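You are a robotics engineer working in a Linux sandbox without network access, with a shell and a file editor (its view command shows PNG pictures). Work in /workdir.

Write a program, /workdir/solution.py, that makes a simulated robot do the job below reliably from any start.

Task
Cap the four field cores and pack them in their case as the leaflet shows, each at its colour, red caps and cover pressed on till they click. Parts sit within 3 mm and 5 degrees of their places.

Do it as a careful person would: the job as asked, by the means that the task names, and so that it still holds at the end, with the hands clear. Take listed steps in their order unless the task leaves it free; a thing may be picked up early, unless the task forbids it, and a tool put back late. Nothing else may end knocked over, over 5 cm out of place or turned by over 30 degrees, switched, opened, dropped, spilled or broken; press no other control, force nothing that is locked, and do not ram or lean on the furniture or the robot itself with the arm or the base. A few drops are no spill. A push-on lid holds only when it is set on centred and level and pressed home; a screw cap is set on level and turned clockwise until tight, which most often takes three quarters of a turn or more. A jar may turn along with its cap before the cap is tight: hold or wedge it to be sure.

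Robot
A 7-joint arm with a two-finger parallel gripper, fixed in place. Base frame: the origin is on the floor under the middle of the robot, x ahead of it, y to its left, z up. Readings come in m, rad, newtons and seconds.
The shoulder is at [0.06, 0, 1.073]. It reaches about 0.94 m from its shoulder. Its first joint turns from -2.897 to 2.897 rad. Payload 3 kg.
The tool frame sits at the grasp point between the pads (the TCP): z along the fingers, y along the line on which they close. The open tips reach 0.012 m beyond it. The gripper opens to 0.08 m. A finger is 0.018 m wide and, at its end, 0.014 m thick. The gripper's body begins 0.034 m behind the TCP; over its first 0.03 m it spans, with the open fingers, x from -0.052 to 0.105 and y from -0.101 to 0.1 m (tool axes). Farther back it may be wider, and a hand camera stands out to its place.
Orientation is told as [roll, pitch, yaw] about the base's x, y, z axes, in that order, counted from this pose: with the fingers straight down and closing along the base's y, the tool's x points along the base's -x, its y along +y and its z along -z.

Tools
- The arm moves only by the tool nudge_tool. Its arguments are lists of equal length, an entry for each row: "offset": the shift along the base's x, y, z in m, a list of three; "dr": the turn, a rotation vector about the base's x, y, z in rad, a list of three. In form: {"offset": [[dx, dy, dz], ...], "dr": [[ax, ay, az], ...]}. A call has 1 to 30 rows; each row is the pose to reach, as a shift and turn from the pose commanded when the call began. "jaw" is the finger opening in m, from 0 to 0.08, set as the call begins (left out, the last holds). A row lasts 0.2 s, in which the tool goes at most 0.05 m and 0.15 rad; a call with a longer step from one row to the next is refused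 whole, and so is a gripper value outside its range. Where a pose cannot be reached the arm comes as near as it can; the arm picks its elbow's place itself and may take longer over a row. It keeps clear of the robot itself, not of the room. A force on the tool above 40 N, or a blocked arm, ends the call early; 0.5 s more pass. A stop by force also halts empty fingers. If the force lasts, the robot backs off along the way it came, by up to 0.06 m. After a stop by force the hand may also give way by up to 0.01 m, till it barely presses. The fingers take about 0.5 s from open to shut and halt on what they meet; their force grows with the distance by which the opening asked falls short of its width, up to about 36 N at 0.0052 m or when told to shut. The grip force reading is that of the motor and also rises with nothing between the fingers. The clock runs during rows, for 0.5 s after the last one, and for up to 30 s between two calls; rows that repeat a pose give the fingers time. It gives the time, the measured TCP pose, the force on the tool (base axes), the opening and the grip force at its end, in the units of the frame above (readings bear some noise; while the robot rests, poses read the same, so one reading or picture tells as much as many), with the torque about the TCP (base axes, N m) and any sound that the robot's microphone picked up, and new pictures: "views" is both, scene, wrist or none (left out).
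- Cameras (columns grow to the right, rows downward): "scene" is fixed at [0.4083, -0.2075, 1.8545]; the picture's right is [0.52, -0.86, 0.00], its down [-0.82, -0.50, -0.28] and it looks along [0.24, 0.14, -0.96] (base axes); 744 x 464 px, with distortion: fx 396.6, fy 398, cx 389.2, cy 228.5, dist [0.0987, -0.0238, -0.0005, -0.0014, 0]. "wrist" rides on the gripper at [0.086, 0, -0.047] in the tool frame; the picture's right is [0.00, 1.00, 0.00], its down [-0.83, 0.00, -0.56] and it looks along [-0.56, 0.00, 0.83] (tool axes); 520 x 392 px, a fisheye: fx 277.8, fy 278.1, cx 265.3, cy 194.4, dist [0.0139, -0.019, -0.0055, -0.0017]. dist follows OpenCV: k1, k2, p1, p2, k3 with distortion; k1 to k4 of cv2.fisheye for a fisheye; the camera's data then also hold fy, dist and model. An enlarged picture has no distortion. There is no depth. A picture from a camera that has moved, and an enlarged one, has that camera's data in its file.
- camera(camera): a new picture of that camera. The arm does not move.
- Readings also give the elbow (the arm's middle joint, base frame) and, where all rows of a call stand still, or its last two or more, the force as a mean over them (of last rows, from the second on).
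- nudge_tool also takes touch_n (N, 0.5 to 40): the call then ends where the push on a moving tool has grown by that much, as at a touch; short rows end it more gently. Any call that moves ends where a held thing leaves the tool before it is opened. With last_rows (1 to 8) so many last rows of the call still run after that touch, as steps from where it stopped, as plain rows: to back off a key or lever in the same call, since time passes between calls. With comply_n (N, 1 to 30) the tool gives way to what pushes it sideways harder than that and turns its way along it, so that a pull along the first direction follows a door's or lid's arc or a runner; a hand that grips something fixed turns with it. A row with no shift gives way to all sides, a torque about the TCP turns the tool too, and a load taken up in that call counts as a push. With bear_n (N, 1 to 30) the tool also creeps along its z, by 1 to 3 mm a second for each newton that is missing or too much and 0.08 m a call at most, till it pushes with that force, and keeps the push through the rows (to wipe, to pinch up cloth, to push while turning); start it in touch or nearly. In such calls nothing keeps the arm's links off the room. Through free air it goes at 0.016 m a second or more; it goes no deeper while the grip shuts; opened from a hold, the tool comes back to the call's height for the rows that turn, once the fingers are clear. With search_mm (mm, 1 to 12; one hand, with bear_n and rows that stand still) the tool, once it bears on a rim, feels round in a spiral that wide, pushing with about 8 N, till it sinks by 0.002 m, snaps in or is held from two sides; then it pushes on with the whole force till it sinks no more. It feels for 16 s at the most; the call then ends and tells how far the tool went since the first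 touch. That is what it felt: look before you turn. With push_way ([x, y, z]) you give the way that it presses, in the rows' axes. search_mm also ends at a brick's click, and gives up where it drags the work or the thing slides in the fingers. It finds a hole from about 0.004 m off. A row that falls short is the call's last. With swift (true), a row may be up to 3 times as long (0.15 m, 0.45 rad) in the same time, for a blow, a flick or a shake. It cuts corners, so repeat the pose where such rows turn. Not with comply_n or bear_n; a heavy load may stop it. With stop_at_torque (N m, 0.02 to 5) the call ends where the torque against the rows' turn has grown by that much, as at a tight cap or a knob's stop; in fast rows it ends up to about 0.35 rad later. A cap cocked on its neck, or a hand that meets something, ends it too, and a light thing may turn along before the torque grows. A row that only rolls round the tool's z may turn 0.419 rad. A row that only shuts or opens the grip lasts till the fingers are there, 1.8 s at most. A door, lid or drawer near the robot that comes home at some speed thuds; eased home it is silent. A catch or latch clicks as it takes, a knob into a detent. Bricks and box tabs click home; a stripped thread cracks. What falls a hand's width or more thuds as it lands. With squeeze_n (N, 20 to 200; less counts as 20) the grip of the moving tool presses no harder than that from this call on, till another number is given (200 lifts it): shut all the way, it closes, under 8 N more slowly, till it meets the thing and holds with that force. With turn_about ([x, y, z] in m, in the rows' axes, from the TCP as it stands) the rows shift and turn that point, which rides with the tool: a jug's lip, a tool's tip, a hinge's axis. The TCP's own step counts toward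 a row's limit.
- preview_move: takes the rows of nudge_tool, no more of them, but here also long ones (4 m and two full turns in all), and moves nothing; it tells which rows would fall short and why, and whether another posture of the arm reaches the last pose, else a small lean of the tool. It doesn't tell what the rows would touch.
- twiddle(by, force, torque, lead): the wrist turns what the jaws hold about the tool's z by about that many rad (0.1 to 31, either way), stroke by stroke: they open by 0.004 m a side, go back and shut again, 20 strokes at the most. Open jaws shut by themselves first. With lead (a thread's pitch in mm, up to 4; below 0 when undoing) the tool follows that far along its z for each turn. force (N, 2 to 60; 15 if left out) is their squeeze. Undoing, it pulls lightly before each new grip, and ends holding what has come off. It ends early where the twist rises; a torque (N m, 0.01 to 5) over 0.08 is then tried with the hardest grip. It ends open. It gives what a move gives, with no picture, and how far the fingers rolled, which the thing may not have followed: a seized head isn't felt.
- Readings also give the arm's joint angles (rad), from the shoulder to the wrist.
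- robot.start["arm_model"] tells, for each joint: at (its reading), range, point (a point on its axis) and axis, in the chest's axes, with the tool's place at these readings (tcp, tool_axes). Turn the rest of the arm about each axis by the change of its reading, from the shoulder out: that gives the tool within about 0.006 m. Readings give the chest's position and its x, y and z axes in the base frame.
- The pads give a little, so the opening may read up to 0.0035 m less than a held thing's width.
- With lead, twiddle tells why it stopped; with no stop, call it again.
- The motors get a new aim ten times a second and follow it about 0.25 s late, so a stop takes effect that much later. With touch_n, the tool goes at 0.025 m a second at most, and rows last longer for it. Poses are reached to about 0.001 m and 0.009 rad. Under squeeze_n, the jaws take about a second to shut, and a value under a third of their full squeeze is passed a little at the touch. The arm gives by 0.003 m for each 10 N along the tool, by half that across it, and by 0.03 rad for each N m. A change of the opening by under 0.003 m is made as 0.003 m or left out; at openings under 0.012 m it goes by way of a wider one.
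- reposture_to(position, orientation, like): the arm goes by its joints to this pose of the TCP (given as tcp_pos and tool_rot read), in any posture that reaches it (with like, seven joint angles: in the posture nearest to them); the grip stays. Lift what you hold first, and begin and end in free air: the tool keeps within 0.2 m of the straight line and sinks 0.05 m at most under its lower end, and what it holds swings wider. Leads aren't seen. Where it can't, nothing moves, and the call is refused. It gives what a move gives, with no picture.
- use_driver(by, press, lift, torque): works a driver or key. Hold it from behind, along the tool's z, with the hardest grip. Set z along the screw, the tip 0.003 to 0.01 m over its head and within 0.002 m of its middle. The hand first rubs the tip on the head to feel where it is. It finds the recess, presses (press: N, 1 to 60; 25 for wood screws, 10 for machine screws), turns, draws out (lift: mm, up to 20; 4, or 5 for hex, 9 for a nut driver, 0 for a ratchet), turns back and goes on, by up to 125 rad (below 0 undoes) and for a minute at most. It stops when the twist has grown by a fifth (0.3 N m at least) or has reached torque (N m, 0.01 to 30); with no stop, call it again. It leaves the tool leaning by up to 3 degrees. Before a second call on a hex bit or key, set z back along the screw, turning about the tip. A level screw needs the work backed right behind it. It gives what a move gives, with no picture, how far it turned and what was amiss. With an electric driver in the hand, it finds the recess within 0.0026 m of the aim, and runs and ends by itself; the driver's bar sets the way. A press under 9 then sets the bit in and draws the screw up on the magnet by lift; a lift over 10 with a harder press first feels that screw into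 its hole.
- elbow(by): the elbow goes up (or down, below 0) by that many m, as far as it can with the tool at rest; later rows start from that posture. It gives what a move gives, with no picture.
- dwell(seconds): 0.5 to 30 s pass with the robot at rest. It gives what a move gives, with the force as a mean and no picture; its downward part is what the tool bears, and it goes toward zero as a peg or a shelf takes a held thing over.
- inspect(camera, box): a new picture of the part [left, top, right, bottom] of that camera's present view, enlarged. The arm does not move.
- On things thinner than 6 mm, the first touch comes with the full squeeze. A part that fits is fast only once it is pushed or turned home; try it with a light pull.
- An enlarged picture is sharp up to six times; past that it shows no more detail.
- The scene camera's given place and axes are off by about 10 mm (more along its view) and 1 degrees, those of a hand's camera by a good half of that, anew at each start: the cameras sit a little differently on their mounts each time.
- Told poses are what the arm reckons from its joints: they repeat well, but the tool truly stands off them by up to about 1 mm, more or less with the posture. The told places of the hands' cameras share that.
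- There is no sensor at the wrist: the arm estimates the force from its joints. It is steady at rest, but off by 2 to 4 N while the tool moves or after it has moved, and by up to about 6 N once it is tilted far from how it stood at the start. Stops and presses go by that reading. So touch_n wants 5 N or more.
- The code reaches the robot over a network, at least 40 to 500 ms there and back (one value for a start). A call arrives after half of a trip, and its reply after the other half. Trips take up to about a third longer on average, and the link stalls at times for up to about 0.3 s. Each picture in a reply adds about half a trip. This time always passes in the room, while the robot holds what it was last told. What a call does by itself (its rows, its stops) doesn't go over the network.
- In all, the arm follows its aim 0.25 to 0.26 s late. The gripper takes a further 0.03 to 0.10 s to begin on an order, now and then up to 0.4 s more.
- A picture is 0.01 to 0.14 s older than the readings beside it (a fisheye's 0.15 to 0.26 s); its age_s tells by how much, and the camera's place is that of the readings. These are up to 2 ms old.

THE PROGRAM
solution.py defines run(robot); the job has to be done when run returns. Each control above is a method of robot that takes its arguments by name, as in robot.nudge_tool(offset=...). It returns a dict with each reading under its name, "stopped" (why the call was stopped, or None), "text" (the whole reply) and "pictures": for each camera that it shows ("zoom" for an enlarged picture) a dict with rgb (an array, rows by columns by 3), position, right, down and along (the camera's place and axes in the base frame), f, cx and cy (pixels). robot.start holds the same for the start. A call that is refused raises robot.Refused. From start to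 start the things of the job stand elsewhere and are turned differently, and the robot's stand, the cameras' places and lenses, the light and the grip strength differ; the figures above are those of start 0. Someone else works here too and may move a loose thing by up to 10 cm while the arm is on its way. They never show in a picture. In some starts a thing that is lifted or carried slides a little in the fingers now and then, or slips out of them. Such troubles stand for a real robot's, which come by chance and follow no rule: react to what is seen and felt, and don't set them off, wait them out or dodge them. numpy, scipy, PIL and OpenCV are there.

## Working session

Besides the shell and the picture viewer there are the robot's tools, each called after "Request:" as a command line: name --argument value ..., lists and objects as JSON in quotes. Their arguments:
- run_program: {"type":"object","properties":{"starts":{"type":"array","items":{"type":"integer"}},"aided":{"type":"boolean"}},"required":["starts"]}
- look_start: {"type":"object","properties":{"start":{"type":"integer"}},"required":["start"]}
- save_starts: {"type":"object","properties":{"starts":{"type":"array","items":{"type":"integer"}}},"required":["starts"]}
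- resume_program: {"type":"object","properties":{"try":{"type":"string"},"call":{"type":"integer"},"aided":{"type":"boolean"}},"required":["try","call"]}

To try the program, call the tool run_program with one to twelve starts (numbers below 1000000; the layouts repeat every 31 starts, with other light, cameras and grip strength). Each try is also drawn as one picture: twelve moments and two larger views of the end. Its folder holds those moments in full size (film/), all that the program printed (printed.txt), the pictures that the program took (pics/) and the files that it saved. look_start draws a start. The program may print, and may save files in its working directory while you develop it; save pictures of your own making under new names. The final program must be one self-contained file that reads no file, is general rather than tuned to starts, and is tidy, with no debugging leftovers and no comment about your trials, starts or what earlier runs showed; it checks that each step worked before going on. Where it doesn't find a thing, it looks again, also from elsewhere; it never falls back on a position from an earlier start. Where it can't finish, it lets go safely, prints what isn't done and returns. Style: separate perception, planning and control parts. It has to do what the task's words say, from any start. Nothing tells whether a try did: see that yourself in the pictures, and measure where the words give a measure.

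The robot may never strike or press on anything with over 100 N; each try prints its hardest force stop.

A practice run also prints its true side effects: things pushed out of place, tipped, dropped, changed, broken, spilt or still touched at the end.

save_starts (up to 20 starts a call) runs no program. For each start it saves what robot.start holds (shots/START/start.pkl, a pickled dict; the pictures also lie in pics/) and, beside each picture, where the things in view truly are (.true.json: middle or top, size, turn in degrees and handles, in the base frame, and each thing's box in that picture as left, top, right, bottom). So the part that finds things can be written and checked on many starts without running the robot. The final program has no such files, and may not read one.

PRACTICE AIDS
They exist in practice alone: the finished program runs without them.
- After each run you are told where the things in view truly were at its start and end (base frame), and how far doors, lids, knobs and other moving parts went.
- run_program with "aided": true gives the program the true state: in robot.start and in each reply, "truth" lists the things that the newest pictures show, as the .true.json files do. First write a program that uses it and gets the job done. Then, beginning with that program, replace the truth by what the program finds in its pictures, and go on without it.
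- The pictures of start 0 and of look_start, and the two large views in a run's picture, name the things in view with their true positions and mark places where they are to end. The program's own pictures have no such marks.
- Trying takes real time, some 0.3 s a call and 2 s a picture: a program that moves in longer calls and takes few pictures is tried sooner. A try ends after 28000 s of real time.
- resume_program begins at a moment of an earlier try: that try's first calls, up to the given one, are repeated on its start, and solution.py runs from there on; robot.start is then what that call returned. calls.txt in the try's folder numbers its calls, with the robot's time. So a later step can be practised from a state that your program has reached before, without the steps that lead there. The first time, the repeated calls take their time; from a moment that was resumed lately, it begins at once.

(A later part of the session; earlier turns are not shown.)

Request:
run_program --starts '[8001,8004,8007,8010,8013,8016,8019,8022,8025,8028,8029,8024]'

```text
start 8001: the program ran to its end; ended at 662 s after 345 calls; force stops 0; side effects: none; picture: runs/046_start8001/film.png
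truly, at the start (base frame, m): foot cap middle [0.302, 0.607, 0.748], turned 146.0 degrees; field core middle [0.141, 0.57, 0.765], turned -161.0 degrees; foot cap middle [0.095, 0.676, 0.748], turned -32.0 degrees; field core middle [0.465, 0.284, 0.765], turned 162.0 degrees; foot cap middle [0.435, 0.726, 0.748], turned 149.0 degrees; field core middle [0.609, 0.119, 0.765], turned -103.0 degrees; foot cap middle [0.275, 0.718, 0.748], turned -2.0 degrees; field core middle [0.284, 0.449, 0.765], turned -149.0 degrees; top cap middle [0.635, 0.289, 0.746], turned 47.0 degrees; top cap middle [0.729, 0.189, 0.746], turned -142.0 degrees; top cap middle [0.75, 0.318, 0.746], turned 24.0 degrees; top cap middle [0.853, 0.356, 0.746], turned 10.0 degrees; case cover middle [0.606, 0.516, 0.786], turned -42.0 degrees
truly, at the end (base frame, m): field core middle [0.397, 0.531, 0.784], turned -46.0 degrees; foot cap middle [0.505, 0.423, 0.764], turned -47.0 degrees; field core middle [0.452, 0.477, 0.784], turned -46.0 degrees; foot cap middle [0.397, 0.531, 0.764], turned -159.0 degrees; field core middle [0.505, 0.423, 0.784], turned -45.0 degrees; foot cap middle [0.451, 0.477, 0.764], turned -2.0 degrees; top cap middle [0.559, 0.369, 0.806], turned 77.0 degrees; top cap middle [0.505, 0.423, 0.806], turned -142.0 degrees; top cap middle [0.452, 0.477, 0.806], turned 24.0 degrees; top cap middle [0.397, 0.531, 0.806], turned -96.0 degrees; case cover middle [0.478, 0.449, 0.803], turned -45.0 degrees; core case middle [0.473, 0.445, 0.752], turned -45.0 degrees; leaflet middle [0.696, 0.732, 0.873], turned -52.0 degrees
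The case is packed.

start 8004: the program ran to its end; ended at 726 s after 367 calls; force stops 0; side effects: none; picture: runs/046_start8004/film.png
truly, at the start (base frame, m): foot cap middle [0.279, 0.664, 0.748], turned -30.0 degrees; field core middle [0.112, 0.651, 0.765], turned 43.0 degrees; foot cap middle [0.198, 0.705, 0.748], turned 44.0 degrees; field core middle [0.537, 0.214, 0.765], turned -18.0 degrees; foot cap middle [0.434, 0.712, 0.748], turned -4.0 degrees; field core middle [0.639, 0.143, 0.765], turned 139.0 degrees; foot cap middle [0.26, 0.8, 0.748], turned 40.0 degrees; field core middle [0.198, 0.561, 0.765], turned 44.0 degrees; top cap middle [0.622, 0.263, 0.746], turned 52.0 degrees; top cap middle [0.735, 0.081, 0.746], turned 142.0 degrees; top cap middle [0.732, 0.28, 0.746], turned -177.0 degrees; top cap middle [0.878, 0.317, 0.746], turned -139.0 degrees; case cover middle [0.597, 0.524, 0.786], turned -50.0 degrees; core case middle [0.473, 0.445, 0.752], turned -45.0 degrees
truly, at the end (base frame, m): foot cap middle [0.559, 0.369, 0.764], turned -97.0 degrees; field core middle [0.398, 0.532, 0.784], turned -45.0 degrees; foot cap middle [0.505, 0.422, 0.764], turned -31.0 degrees; field core middle [0.451, 0.477, 0.784], turned -45.0 degrees; foot cap middle [0.451, 0.477, 0.764], turned 139.0 degrees; foot cap middle [0.397, 0.531, 0.764], turned 93.0 degrees; field core middle [0.559, 0.37, 0.784], turned -43.0 degrees; top cap middle [0.559, 0.37, 0.806], turned 98.0 degrees; top cap middle [0.505, 0.422, 0.806], turned 144.0 degrees; top cap middle [0.451, 0.477, 0.806], turned -176.0 degrees; top cap middle [0.398, 0.532, 0.806], turned 154.0 degrees; case cover middle [0.478, 0.449, 0.803], turned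 -45.0 degrees; core case middle [0.473, 0.445, 0.752], turned -45.0 degrees; leaflet middle [0.736, 0.705, 0.873], turned -37.0 degrees
The case is packed.

start 8007: the program ran to its end; ended at 635 s after 347 calls; force stops 0; side effects: none; picture: runs/046_start8007/film.png
truly, at the start (base frame, m): foot cap middle [0.339, 0.481, 0.748], turned -45.0 degrees; field core middle [0.198, 0.509, 0.765], turned 43.0 degrees; foot cap middle [0.247, 0.575, 0.748], turned -50.0 degrees; field core middle [0.581, 0.076, 0.765], turned -107.0 degrees; foot cap middle [0.377, 0.559, 0.748], turned -51.0 degrees; field core middle [0.691, -0.046, 0.765], turned -157.0 degrees; foot cap middle [0.435, 0.644, 0.748], turned 123.0 degrees; field core middle [0.302, 0.37, 0.765], turned -36.0 degrees; top cap middle [0.655, 0.165, 0.746], turned 28.0 degrees; top cap middle [0.876, 0.053, 0.746], turned 16.0 degrees; top cap middle [0.759, 0.284, 0.746], turned 74.0 degrees; top cap middle [0.742, 0.067, 0.746], turned 32.0 degrees; case cover middle [0.6, 0.458, 0.786], turned -47.0 degrees; core case middle [0.508, 0.339, 0.752], turned -45.0 degrees
truly, at the end (base frame, m): field core middle [0.431, 0.425, 0.784], turned -46.0 degrees; foot cap middle [0.54, 0.317, 0.764], turned -13.0 degrees; field core middle [0.486, 0.371, 0.784], turned -44.0 degrees; foot cap middle [0.486, 0.371, 0.764], turned -44.0 degrees; field core middle [0.54, 0.317, 0.784], turned -43.0 degrees; foot cap middle [0.431, 0.425, 0.764], turned -87.0 degrees; top cap middle [0.594, 0.262, 0.806], turned 58.0 degrees; top cap middle [0.431, 0.425, 0.806], turned -30.0 degrees; top cap middle [0.486, 0.371, 0.806], turned 75.0 degrees; top cap middle [0.54, 0.317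, 0.806], turned 32.0 degrees; case cover middle [0.513, 0.343, 0.803], turned -45.0 degrees; core case middle [0.509, 0.339, 0.752], turned -45.0 degrees; leaflet middle [0.78, 0.581, 0.873], turned -43.0 degrees
The case is packed.

start 8010: the program ran to its end; ended at 847 s after 434 calls; force stops 0; side effects: none; picture: runs/046_start8010/film.png
truly, at the start (base frame, m): foot cap middle [0.277, 0.605, 0.748], turned -44.0 degrees; field core middle [0.215, 0.535, 0.765], turned 12.0 degrees; foot cap middle [0.204, 0.663, 0.748], turned -55.0 degrees; field core middle [0.538, 0.192, 0.765], turned 52.0 degrees; foot cap middle [0.364, 0.676, 0.748], turned -32.0 degrees; field core middle [0.611, 0.101, 0.765], turned -174.0 degrees; foot cap middle [0.297, 0.77, 0.748], turned -38.0 degrees; field core middle [0.263, 0.394, 0.765], turned -94.0 degrees; top cap middle [0.632, 0.274, 0.746], turned 51.0 degrees; top cap middle [0.674, 0.183, 0.746], turned -53.0 degrees; top cap middle [0.699, 0.393, 0.746], turned 139.0 degrees; top cap middle [0.815, 0.342, 0.746], turned 155.0 degrees; case cover middle [0.563, 0.567, 0.786], turned -49.0 degrees; core case middle [0.473, 0.445, 0.752], turned -45.0 degrees
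truly, at the end (base frame, m): field core middle [0.398, 0.529, 0.784], turned -47.0 degrees; foot cap middle [0.505, 0.423, 0.764], turned -48.0 degrees; field core middle [0.451, 0.476, 0.784], turned -44.0 degrees; foot cap middle [0.451, 0.476, 0.764], turned 81.0 degrees; field core middle [0.505, 0.423, 0.784], turned -45.0 degrees; foot cap middle [0.398, 0.529, 0.764], turned -1.0 degrees; top cap middle [0.557, 0.369, 0.806], turned 96.0 degrees; top cap middle [0.505, 0.423, 0.806], turned -56.0 degrees; top cap middle [0.451, 0.476, 0.806], turned 162.0 degrees; top cap middle [0.398, 0.529, 0.806], turned 101.0 degrees; case cover middle [0.478, 0.449, 0.803], turned -45.0 degrees; core case middle [0.473, 0.445, 0.752], turned -45.0 degrees; leaflet middle [0.673, 0.728, 0.873], turned -50.0 degrees
Trying again: a foot cap slipped out of the fingers.
Trying again: a core slipped out of the fingers.
Trying again: a core has moved.
The case is packed.

start 8013: the program ran to its end; ended at 666 s after 353 calls; force stops 0; side effects: none; picture: runs/046_start8013/film.png
truly, at the start (base frame, m): foot cap middle [0.185, 0.576, 0.748], turned -47.0 degrees; field core middle [0.079, 0.617, 0.765], turned 43.0 degrees; foot cap middle [0.159, 0.692, 0.748], turned -43.0 degrees; field core middle [0.44, 0.245, 0.765], turned -50.0 degrees; foot cap middle [0.278, 0.666, 0.748], turned 37.0 degrees; field core middle [0.492, 0.166, 0.765], turned -100.0 degrees; foot cap middle [0.266, 0.774, 0.748], turned 133.0 degrees; field core middle [0.208, 0.461, 0.765], turned -24.0 degrees; top cap middle [0.564, 0.216, 0.746], turned -50.0 degrees; top cap middle [0.793, 0.232, 0.746], turned 5.0 degrees; top cap middle [0.682, 0.389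, 0.746], turned 57.0 degrees; top cap middle [0.665, 0.287, 0.746], turned 54.0 degrees; case cover middle [0.521, 0.532, 0.786], turned -46.0 degrees
truly, at the end (base frame, m): foot cap middle [0.488, 0.369, 0.764], turned -75.0 degrees; field core middle [0.327, 0.531, 0.784], turned -44.0 degrees; foot cap middle [0.434, 0.423, 0.764], turned -81.0 degrees; field core middle [0.38, 0.478, 0.784], turned -45.0 degrees; foot cap middle [0.38, 0.477, 0.764], turned 44.0 degrees; foot cap middle [0.327, 0.531, 0.764], turned 141.0 degrees; top cap middle [0.488, 0.369, 0.806], turned 40.0 degrees; top cap middle [0.327, 0.531, 0.806], turned 13.0 degrees; top cap middle [0.38, 0.478, 0.806], turned 72.0 degrees; top cap middle [0.435, 0.423, 0.806], turned 55.0 degrees; case cover middle [0.407, 0.449, 0.803], turned -45.0 degrees; core case middle [0.403, 0.445, 0.752], turned -45.0 degrees; leaflet middle [0.662, 0.662, 0.873], turned -48.0 degrees
Trying again: a foot cap is not where it was.
The case is packed.

start 8016: the program ran to its end; ended at 632 s after 347 calls; force stops 0; side effects: none; picture: runs/046_start8016/film.png
truly, at the start (base frame, m): foot cap middle [0.131, 0.498, 0.748], turned 53.0 degrees; field core middle [0.0, 0.637, 0.765], turned -19.0 degrees; foot cap middle [0.154, 0.624, 0.748], turned 22.0 degrees; field core middle [0.454, 0.199, 0.765], turned 136.0 degrees; foot cap middle [0.336, 0.681, 0.748], turned 47.0 degrees; field core middle [0.481, 0.113, 0.765], turned 29.0 degrees; foot cap middle [0.311, 0.786, 0.748], turned 35.0 degrees; field core middle [0.201, 0.422, 0.765], turned 139.0 degrees; top cap middle [0.551, 0.208, 0.746], turned -141.0 degrees; top cap middle [0.585, 0.098,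 0.746], turned 134.0 degrees; top cap middle [0.602, 0.308, 0.746], turned -46.0 degrees; top cap middle [0.693, 0.247, 0.746], turned -168.0 degrees; case cover middle [0.486, 0.514, 0.786], turned -46.0 degrees; core case middle [0.367, 0.409, 0.752], turned -45.0 degrees; leaflet middle [0.675, 0.611, 0.873], turned -52.0 degrees
truly, at the end (base frame, m): field core middle [0.292, 0.495, 0.784], turned -46.0 degrees; foot cap middle [0.398, 0.387, 0.764], turned 22.0 degrees; field core middle [0.345, 0.441, 0.784], turned -46.0 degrees; foot cap middle [0.345, 0.441, 0.764], turned -156.0 degrees; field core middle [0.398, 0.387, 0.784], turned -45.0 degrees; foot cap middle [0.292, 0.495, 0.764], turned 95.0 degrees; top cap middle [0.452, 0.334, 0.806], turned -52.0 degrees; top cap middle [0.398, 0.387, 0.806], turned 134.0 degrees; top cap middle [0.345, 0.441, 0.806], turned 7.0 degrees; top cap middle [0.292, 0.495, 0.806], turned -162.0 degrees; case cover middle [0.371, 0.414, 0.803], turned -45.0 degrees; core case middle [0.367, 0.41, 0.752], turned -45.0 degrees; leaflet middle [0.675, 0.611, 0.873], turned -52.0 degrees
The case is packed.

start 8019: the program ran to its end; ended at 719 s after 356 calls; force stops 0; side effects: none; picture: runs/046_start8019/film.png
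truly, at the start (base frame, m): foot cap middle [0.251, 0.498, 0.748], turned -35.0 degrees; field core middle [0.059, 0.501, 0.765], turned 12.0 degrees; foot cap middle [0.146, 0.571, 0.748], turned 27.0 degrees; field core middle [0.499, 0.105, 0.765], turned -174.0 degrees; foot cap middle [0.354, 0.602, 0.748], turned -25.0 degrees; field core middle [0.627, -0.027, 0.765], turned 132.0 degrees; foot cap middle [0.292, 0.698, 0.748], turned -28.0 degrees; field core middle [0.179, 0.442, 0.765], turned -133.0 degrees; top cap middle [0.577, 0.148, 0.746], turned 50.0 degrees; top cap middle [0.654, 0.097, 0.746], turned 19.0 degrees; top cap middle [0.715, 0.279, 0.746], turned 18.0 degrees; top cap middle [0.821, 0.222, 0.746], turned 179.0 degrees; case cover middle [0.542, 0.45, 0.786], turned -42.0 degrees; core case middle [0.438, 0.339, 0.752], turned -45.0 degrees; leaflet middle [0.692, 0.589, 0.873], turned -50.0 degrees
truly, at the end (base frame, m): foot cap middle [0.523, 0.263, 0.764], turned -73.0 degrees; field core middle [0.361, 0.424, 0.784], turned -46.0 degrees; foot cap middle [0.469, 0.317, 0.764], turned 87.0 degrees; field core middle [0.415, 0.371, 0.784], turned -45.0 degrees; foot cap middle [0.415, 0.371, 0.764], turned 118.0 degrees; field core middle [0.47, 0.317, 0.784], turned -46.0 degrees; foot cap middle [0.361, 0.424, 0.764], turned -29.0 degrees; field core middle [0.523, 0.263, 0.784], turned -46.0 degrees; top cap middle [0.523, 0.263, 0.806], turned 87.0 degrees; top cap middle [0.47, 0.317, 0.806], turned 10.0 degrees; top cap middle [0.415, 0.371, 0.806], turned 33.0 degrees; top cap middle [0.361, 0.424, 0.806], turned 179.0 degrees; case cover middle [0.442, 0.343, 0.803], turned -45.0 degrees; core case middle [0.438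, 0.339, 0.752], turned -45.0 degrees; leaflet middle [0.692, 0.589, 0.873], turned -50.0 degrees
Trying again: a core slipped out of the fingers.
The case is packed.

start 8022: the program ran to its end; ended at 768 s after 370 calls; force stops 0; side effects: none; picture: runs/046_start8022/film.png
truly, at the start (base frame, m): foot cap middle [0.222, 0.567, 0.748], turned -123.0 degrees; field core middle [0.091, 0.597, 0.765], turned -16.0 degrees; foot cap middle [0.169, 0.644, 0.748], turned -115.0 degrees; field core middle [0.474, 0.192, 0.765], turned -85.0 degrees; foot cap middle [0.384, 0.627, 0.748], turned -58.0 degrees; field core middle [0.583, 0.09, 0.765], turned 134.0 degrees; foot cap middle [0.261, 0.685, 0.748], turned -30.0 degrees; field core middle [0.261, 0.426, 0.765], turned -150.0 degrees; top cap middle [0.648, 0.219, 0.746], turned 66.0 degrees; top cap middle [0.703, 0.126, 0.746], turned 138.0 degrees; top cap middle [0.733, 0.292, 0.746], turned 63.0 degrees; top cap middle [0.844, 0.225, 0.746], turned 29.0 degrees; case cover middle [0.558, 0.493, 0.786], turned -48.0 degrees; core case middle [0.473, 0.374, 0.752], turned -45.0 degrees
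truly, at the end (base frame, m): foot cap middle [0.557, 0.299, 0.764], turned -160.0 degrees; field core middle [0.397, 0.458, 0.784], turned -45.0 degrees; foot cap middle [0.503, 0.352, 0.764], turned -152.0 degrees; field core middle [0.45, 0.406, 0.784], turned -46.0 degrees; foot cap middle [0.45, 0.406, 0.764], turned 77.0 degrees; field core middle [0.503, 0.352, 0.784], turned -45.0 degrees; foot cap middle [0.397, 0.458, 0.764], turned -31.0 degrees; field core middle [0.557, 0.299, 0.784], turned -44.0 degrees; top cap middle [0.557, 0.299, 0.806], turned 111.0 degrees; top cap middle [0.503, 0.352, 0.806], turned 145.0 degrees; top cap middle [0.45, 0.406, 0.806], turned 62.0 degrees; top cap middle [0.397, 0.458, 0.806], turned -24.0 degrees; case cover middle [0.477, 0.379, 0.803], turned -45.0 degrees; core case middle [0.473, 0.374, 0.752], turned -45.0 degrees; leaflet middle [0.644, 0.665, 0.873], turned -45.0 degrees
Trying again: a core slipped out of the fingers.
The case is packed.

start 8025: the program ran to its end; ended at 770 s after 376 calls; force stops 0; side effects: none; picture: runs/046_start8025/film.png
truly, at the start (base frame, m): foot cap middle [0.258, 0.493, 0.748], turned -47.0 degrees; field core middle [0.177, 0.582, 0.765], turned 72.0 degrees; foot cap middle [0.311, 0.567, 0.748], turned -66.0 degrees; field core middle [0.612, 0.148, 0.765], turned -166.0 degrees; foot cap middle [0.48, 0.709, 0.748], turned 38.0 degrees; field core middle [0.76, 0.038, 0.765], turned -27.0 degrees; foot cap middle [0.234, 0.681, 0.748], turned -86.0 degrees; field core middle [0.347, 0.402, 0.765], turned -69.0 degrees; top cap middle [0.521, 0.213, 0.746], turned 50.0 degrees; top cap middle [0.718, 0.108, 0.746], turned 48.0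 degrees; top cap middle [0.757, 0.255, 0.746], turned -60.0 degrees; top cap middle [0.812, 0.167, 0.746], turned 141.0 degrees; case cover middle [0.64, 0.488, 0.786], turned -49.0 degrees
truly, at the end (base frame, m): field core middle [0.432, 0.495, 0.784], turned -44.0 degrees; foot cap middle [0.539, 0.387, 0.764], turned -58.0 degrees; field core middle [0.486, 0.441, 0.784], turned -45.0 degrees; foot cap middle [0.432, 0.495, 0.764], turned 111.0 degrees; field core middle [0.539, 0.387, 0.784], turned -45.0 degrees; foot cap middle [0.486, 0.44, 0.764], turned -63.0 degrees; top cap middle [0.594, 0.332, 0.806], turned 152.0 degrees; top cap middle [0.539, 0.387, 0.806], turned 48.0 degrees; top cap middle [0.486, 0.441, 0.806], turned -52.0 degrees; top cap middle [0.432, 0.495, 0.806], turned 134.0 degrees; case cover middle [0.513, 0.414, 0.803], turned -45.0 degrees; core case middle [0.509, 0.41, 0.752], turned -45.0 degrees; leaflet middle [0.807, 0.634, 0.873], turned -45.0 degrees
Trying again: a foot cap has moved.
The case is packed.

start 8028: the program ran to its end; ended at 762 s after 417 calls; force stops 0; side effects: none; picture: runs/046_start8028/film.png
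truly, at the start (base frame, m): foot cap middle [0.353, 0.578, 0.748], turned -27.0 degrees; field core middle [0.188, 0.667, 0.765], turned -114.0 degrees; foot cap middle [0.305, 0.706, 0.748], turned -75.0 degrees; field core middle [0.662, 0.184, 0.765], turned -88.0 degrees; foot cap middle [0.444, 0.683, 0.748], turned -74.0 degrees; field core middle [0.805, 0.118, 0.765], turned 91.0 degrees; foot cap middle [0.411, 0.811, 0.748], turned -138.0 degrees; field core middle [0.331, 0.456, 0.765], turned 114.0 degrees; top cap middle [0.704, 0.29, 0.746], turned -40.0 degrees; top cap middle [0.769, 0.229, 0.746], turned 39.0 degrees; top cap middle [0.824, 0.373, 0.746], turned -139.0 degrees; top cap middle [0.885, 0.264, 0.746], turned 54.0 degrees; case cover middle [0.654, 0.534, 0.786], turned -51.0 degrees; core case middle [0.544, 0.445, 0.752], turned -45.0 degrees
truly, at the end (base frame, m): field core middle [0.468, 0.531, 0.784], turned -45.0 degrees; foot cap middle [0.575, 0.422, 0.764], turned -83.0 degrees; field core middle [0.522, 0.477, 0.784], turned -46.0 degrees; foot cap middle [0.522, 0.476, 0.764], turned -51.0 degrees; field core middle [0.575, 0.422, 0.784], turned -45.0 degrees; foot cap middle [0.468, 0.53, 0.764], turned 109.0 degrees; top cap middle [0.63, 0.369, 0.806], turned -10.0 degrees; top cap middle [0.575, 0.422, 0.806], turned 39.0 degrees; top cap middle [0.522, 0.477, 0.806], turned 162.0 degrees; top cap middle [0.468, 0.531, 0.806], turned 1.0 degrees; case cover middle [0.548, 0.449, 0.803], turned -45.0 degrees; core case middle [0.544, 0.445, 0.752], turned -45.0 degrees; leaflet middle [0.741, 0.745, 0.873], turned -40.0 degrees
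Trying again: a core is not where it was.
Trying again: a cover slipped out of the fingers.
The case is packed.

start 8029: the program ran to its end; ended at 777 s after 382 calls; force stops 0; side effects: none; picture: runs/046_start8029/film.png
truly, at the start (base frame, m): foot cap middle [0.636, 0.27, 0.748], turned 54.0 degrees; field core middle [0.493, 0.338, 0.765], turned 28.0 degrees; foot cap middle [0.591, 0.377, 0.748], turned 29.0 degrees; field core middle [0.535, -0.21, 0.765], turned -133.0 degrees; foot cap middle [0.791, 0.239, 0.748], turned -110.0 degrees; field core middle [0.498, -0.364, 0.765], turned -119.0 degrees; foot cap middle [0.876, 0.332, 0.748], turned -29.0 degrees; field core middle [0.536, 0.227, 0.765], turned 66.0 degrees; top cap middle [0.633, -0.245, 0.746], turned 30.0 degrees; top cap middle [0.647, -0.424, 0.746], turned -52.0 degrees; top cap middle [0.813, -0.242, 0.746], turned -81.0 degrees; top cap middle [0.79, -0.386, 0.746], turned 70.0 degrees; case cover middle [0.779, 0.001, 0.786], turned -91.0 degrees; core case middle [0.649, -0.02, 0.752], turned -90.0 degrees
truly, at the end (base frame, m): foot cap middle [0.656, -0.134, 0.764], turned -29.0 degrees; field core middle [0.656, 0.094, 0.784], turned -90.0 degrees; foot cap middle [0.656, -0.058, 0.764], turned 51.0 degrees; field core middle [0.656, 0.019, 0.784], turned -91.0 degrees; foot cap middle [0.656, 0.019, 0.764], turned 48.0 degrees; field core middle [0.656, -0.058, 0.784], turned -91.0 degrees; foot cap middle [0.656, 0.094, 0.764], turned -142.0 degrees; field core middle [0.657, -0.134, 0.784], turned -90.0 degrees; top cap middle [0.657, -0.134, 0.806], turned -180.0 degrees; top cap middle [0.656, -0.058, 0.806], turned -53.0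 degrees; top cap middle [0.656, 0.019, 0.806], turned -81.0 degrees; top cap middle [0.656, 0.094, 0.806], turned 10.0 degrees; case cover middle [0.655, -0.02, 0.803], turned -90.0 degrees; core case middle [0.649, -0.02, 0.752], turned -90.0 degrees; leaflet middle [1.008, 0.004, 0.873], turned -89.0 degrees
Trying again: a core has moved.
The case is packed.

start 8024: the program ran to its end; ended at 721 s after 411 calls; force stops 0; side effects: none; picture: runs/046_start8024/film.png
truly, at the start (base frame, m): foot cap middle [0.379, 0.547, 0.748], turned -82.0 degrees; field core middle [0.25, 0.573, 0.765], turned -103.0 degrees; foot cap middle [0.326, 0.653, 0.748], turned 103.0 degrees; field core middle [0.695, 0.127, 0.765], turned -30.0 degrees; foot cap middle [0.471, 0.642, 0.748], turned 73.0 degrees; field core middle [0.794, 0.048, 0.765], turned 147.0 degrees; foot cap middle [0.519, 0.741, 0.748], turned 30.0 degrees; field core middle [0.325, 0.449, 0.765], turned 31.0 degrees; top cap middle [0.613, 0.208, 0.746], turned 26.0 degrees; top cap middle [0.736, 0.232, 0.746], turned -132.0 degrees; top cap middle [0.842, 0.341, 0.746], turned 53.0 degrees; top cap middle [0.874, 0.129, 0.746], turned 153.0 degrees; case cover middle [0.683, 0.507, 0.786], turned -47.0 degrees; core case middle [0.579, 0.409, 0.752], turned -45.0 degrees
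truly, at the end (base frame, m): foot cap middle [0.664, 0.333, 0.764], turned -143.0 degrees; field core middle [0.502, 0.494, 0.784], turned -45.0 degrees; foot cap middle [0.61, 0.386, 0.764], turned 142.0 degrees; field core middle [0.556, 0.441, 0.784], turned -46.0 degrees; foot cap middle [0.556, 0.441, 0.764], turned 94.0 degrees; field core middle [0.61, 0.386, 0.784], turned -44.0 degrees; foot cap middle [0.502, 0.494, 0.764], turned -60.0 degrees; field core middle [0.665, 0.333, 0.784], turned -45.0 degrees; top cap middle [0.665, 0.333, 0.806], turned 43.0 degrees; top cap middle [0.61, 0.386, 0.806], turned -131.0 degrees; top cap middle [0.503, 0.494, 0.806], turned 0.0 degrees; top cap middle [0.556, 0.441, 0.806], turned 122.0 degrees; case cover middle [0.584, 0.414, 0.803], turned -45.0 degrees; core case middle [0.579, 0.41, 0.752], turned -45.0 degrees; leaflet middle [0.894, 0.588, 0.873], turned -37.0 degrees
Trying again: a red cap has moved.
Trying again: a red cap has moved.
The case is packed.
```

```bash
cd /workdir/dev && cat t57.py
```

```text
import sys,glob,json,os,numpy as np,cv2
rows=[]
for d in sys.argv[1:]:
    c=[]
    for f in sorted(glob.glob(d+'/pics/*_wrist.json')):
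        j=json.load(open(f)); a=np.array(j['along']); p=j['position']
        if abs(p[2]-0.9417)<0.004 and abs(np.arctan2(a[1],a[0])-(0 if d.endswith('155') else np.pi/4))<0.05 and abs(a[2]+0.83)<0.02: c.append(f)
    ims=[cv2.imread(f[:-4]+'png')[110:270,105:425] for f in c[-2:]]
    im=np.hstack(ims); cv2.putText(im,os.path.basename(d)+' n=%d'%len(c),(4,14),0,0.5,(255,0,255),2); rows.append(im)
if len(rows)%2: rows.append(rows[0]*0)
cv2.imwrite('/tmp/m.png',np.vstack([np.hstack(rows[i:i+2]) for i in range(0,len(rows),2)]))
```

```bash
cd /workdir/dev && sed -i "s/(0 if d.endswith('155') else np.pi\/4)/(0 if int(d.split('start')[-1])%31 in (0,19) else np.pi\/4)/" t57.py && python t57.py ../runs/046_start* && cp /tmp/m.png /tmp/m46.png && python t57.py $(ls -d ../runs/042_start* | grep -v 186) && cp /tmp/m.png /tmp/m42.png
```

```text
(no output)
```

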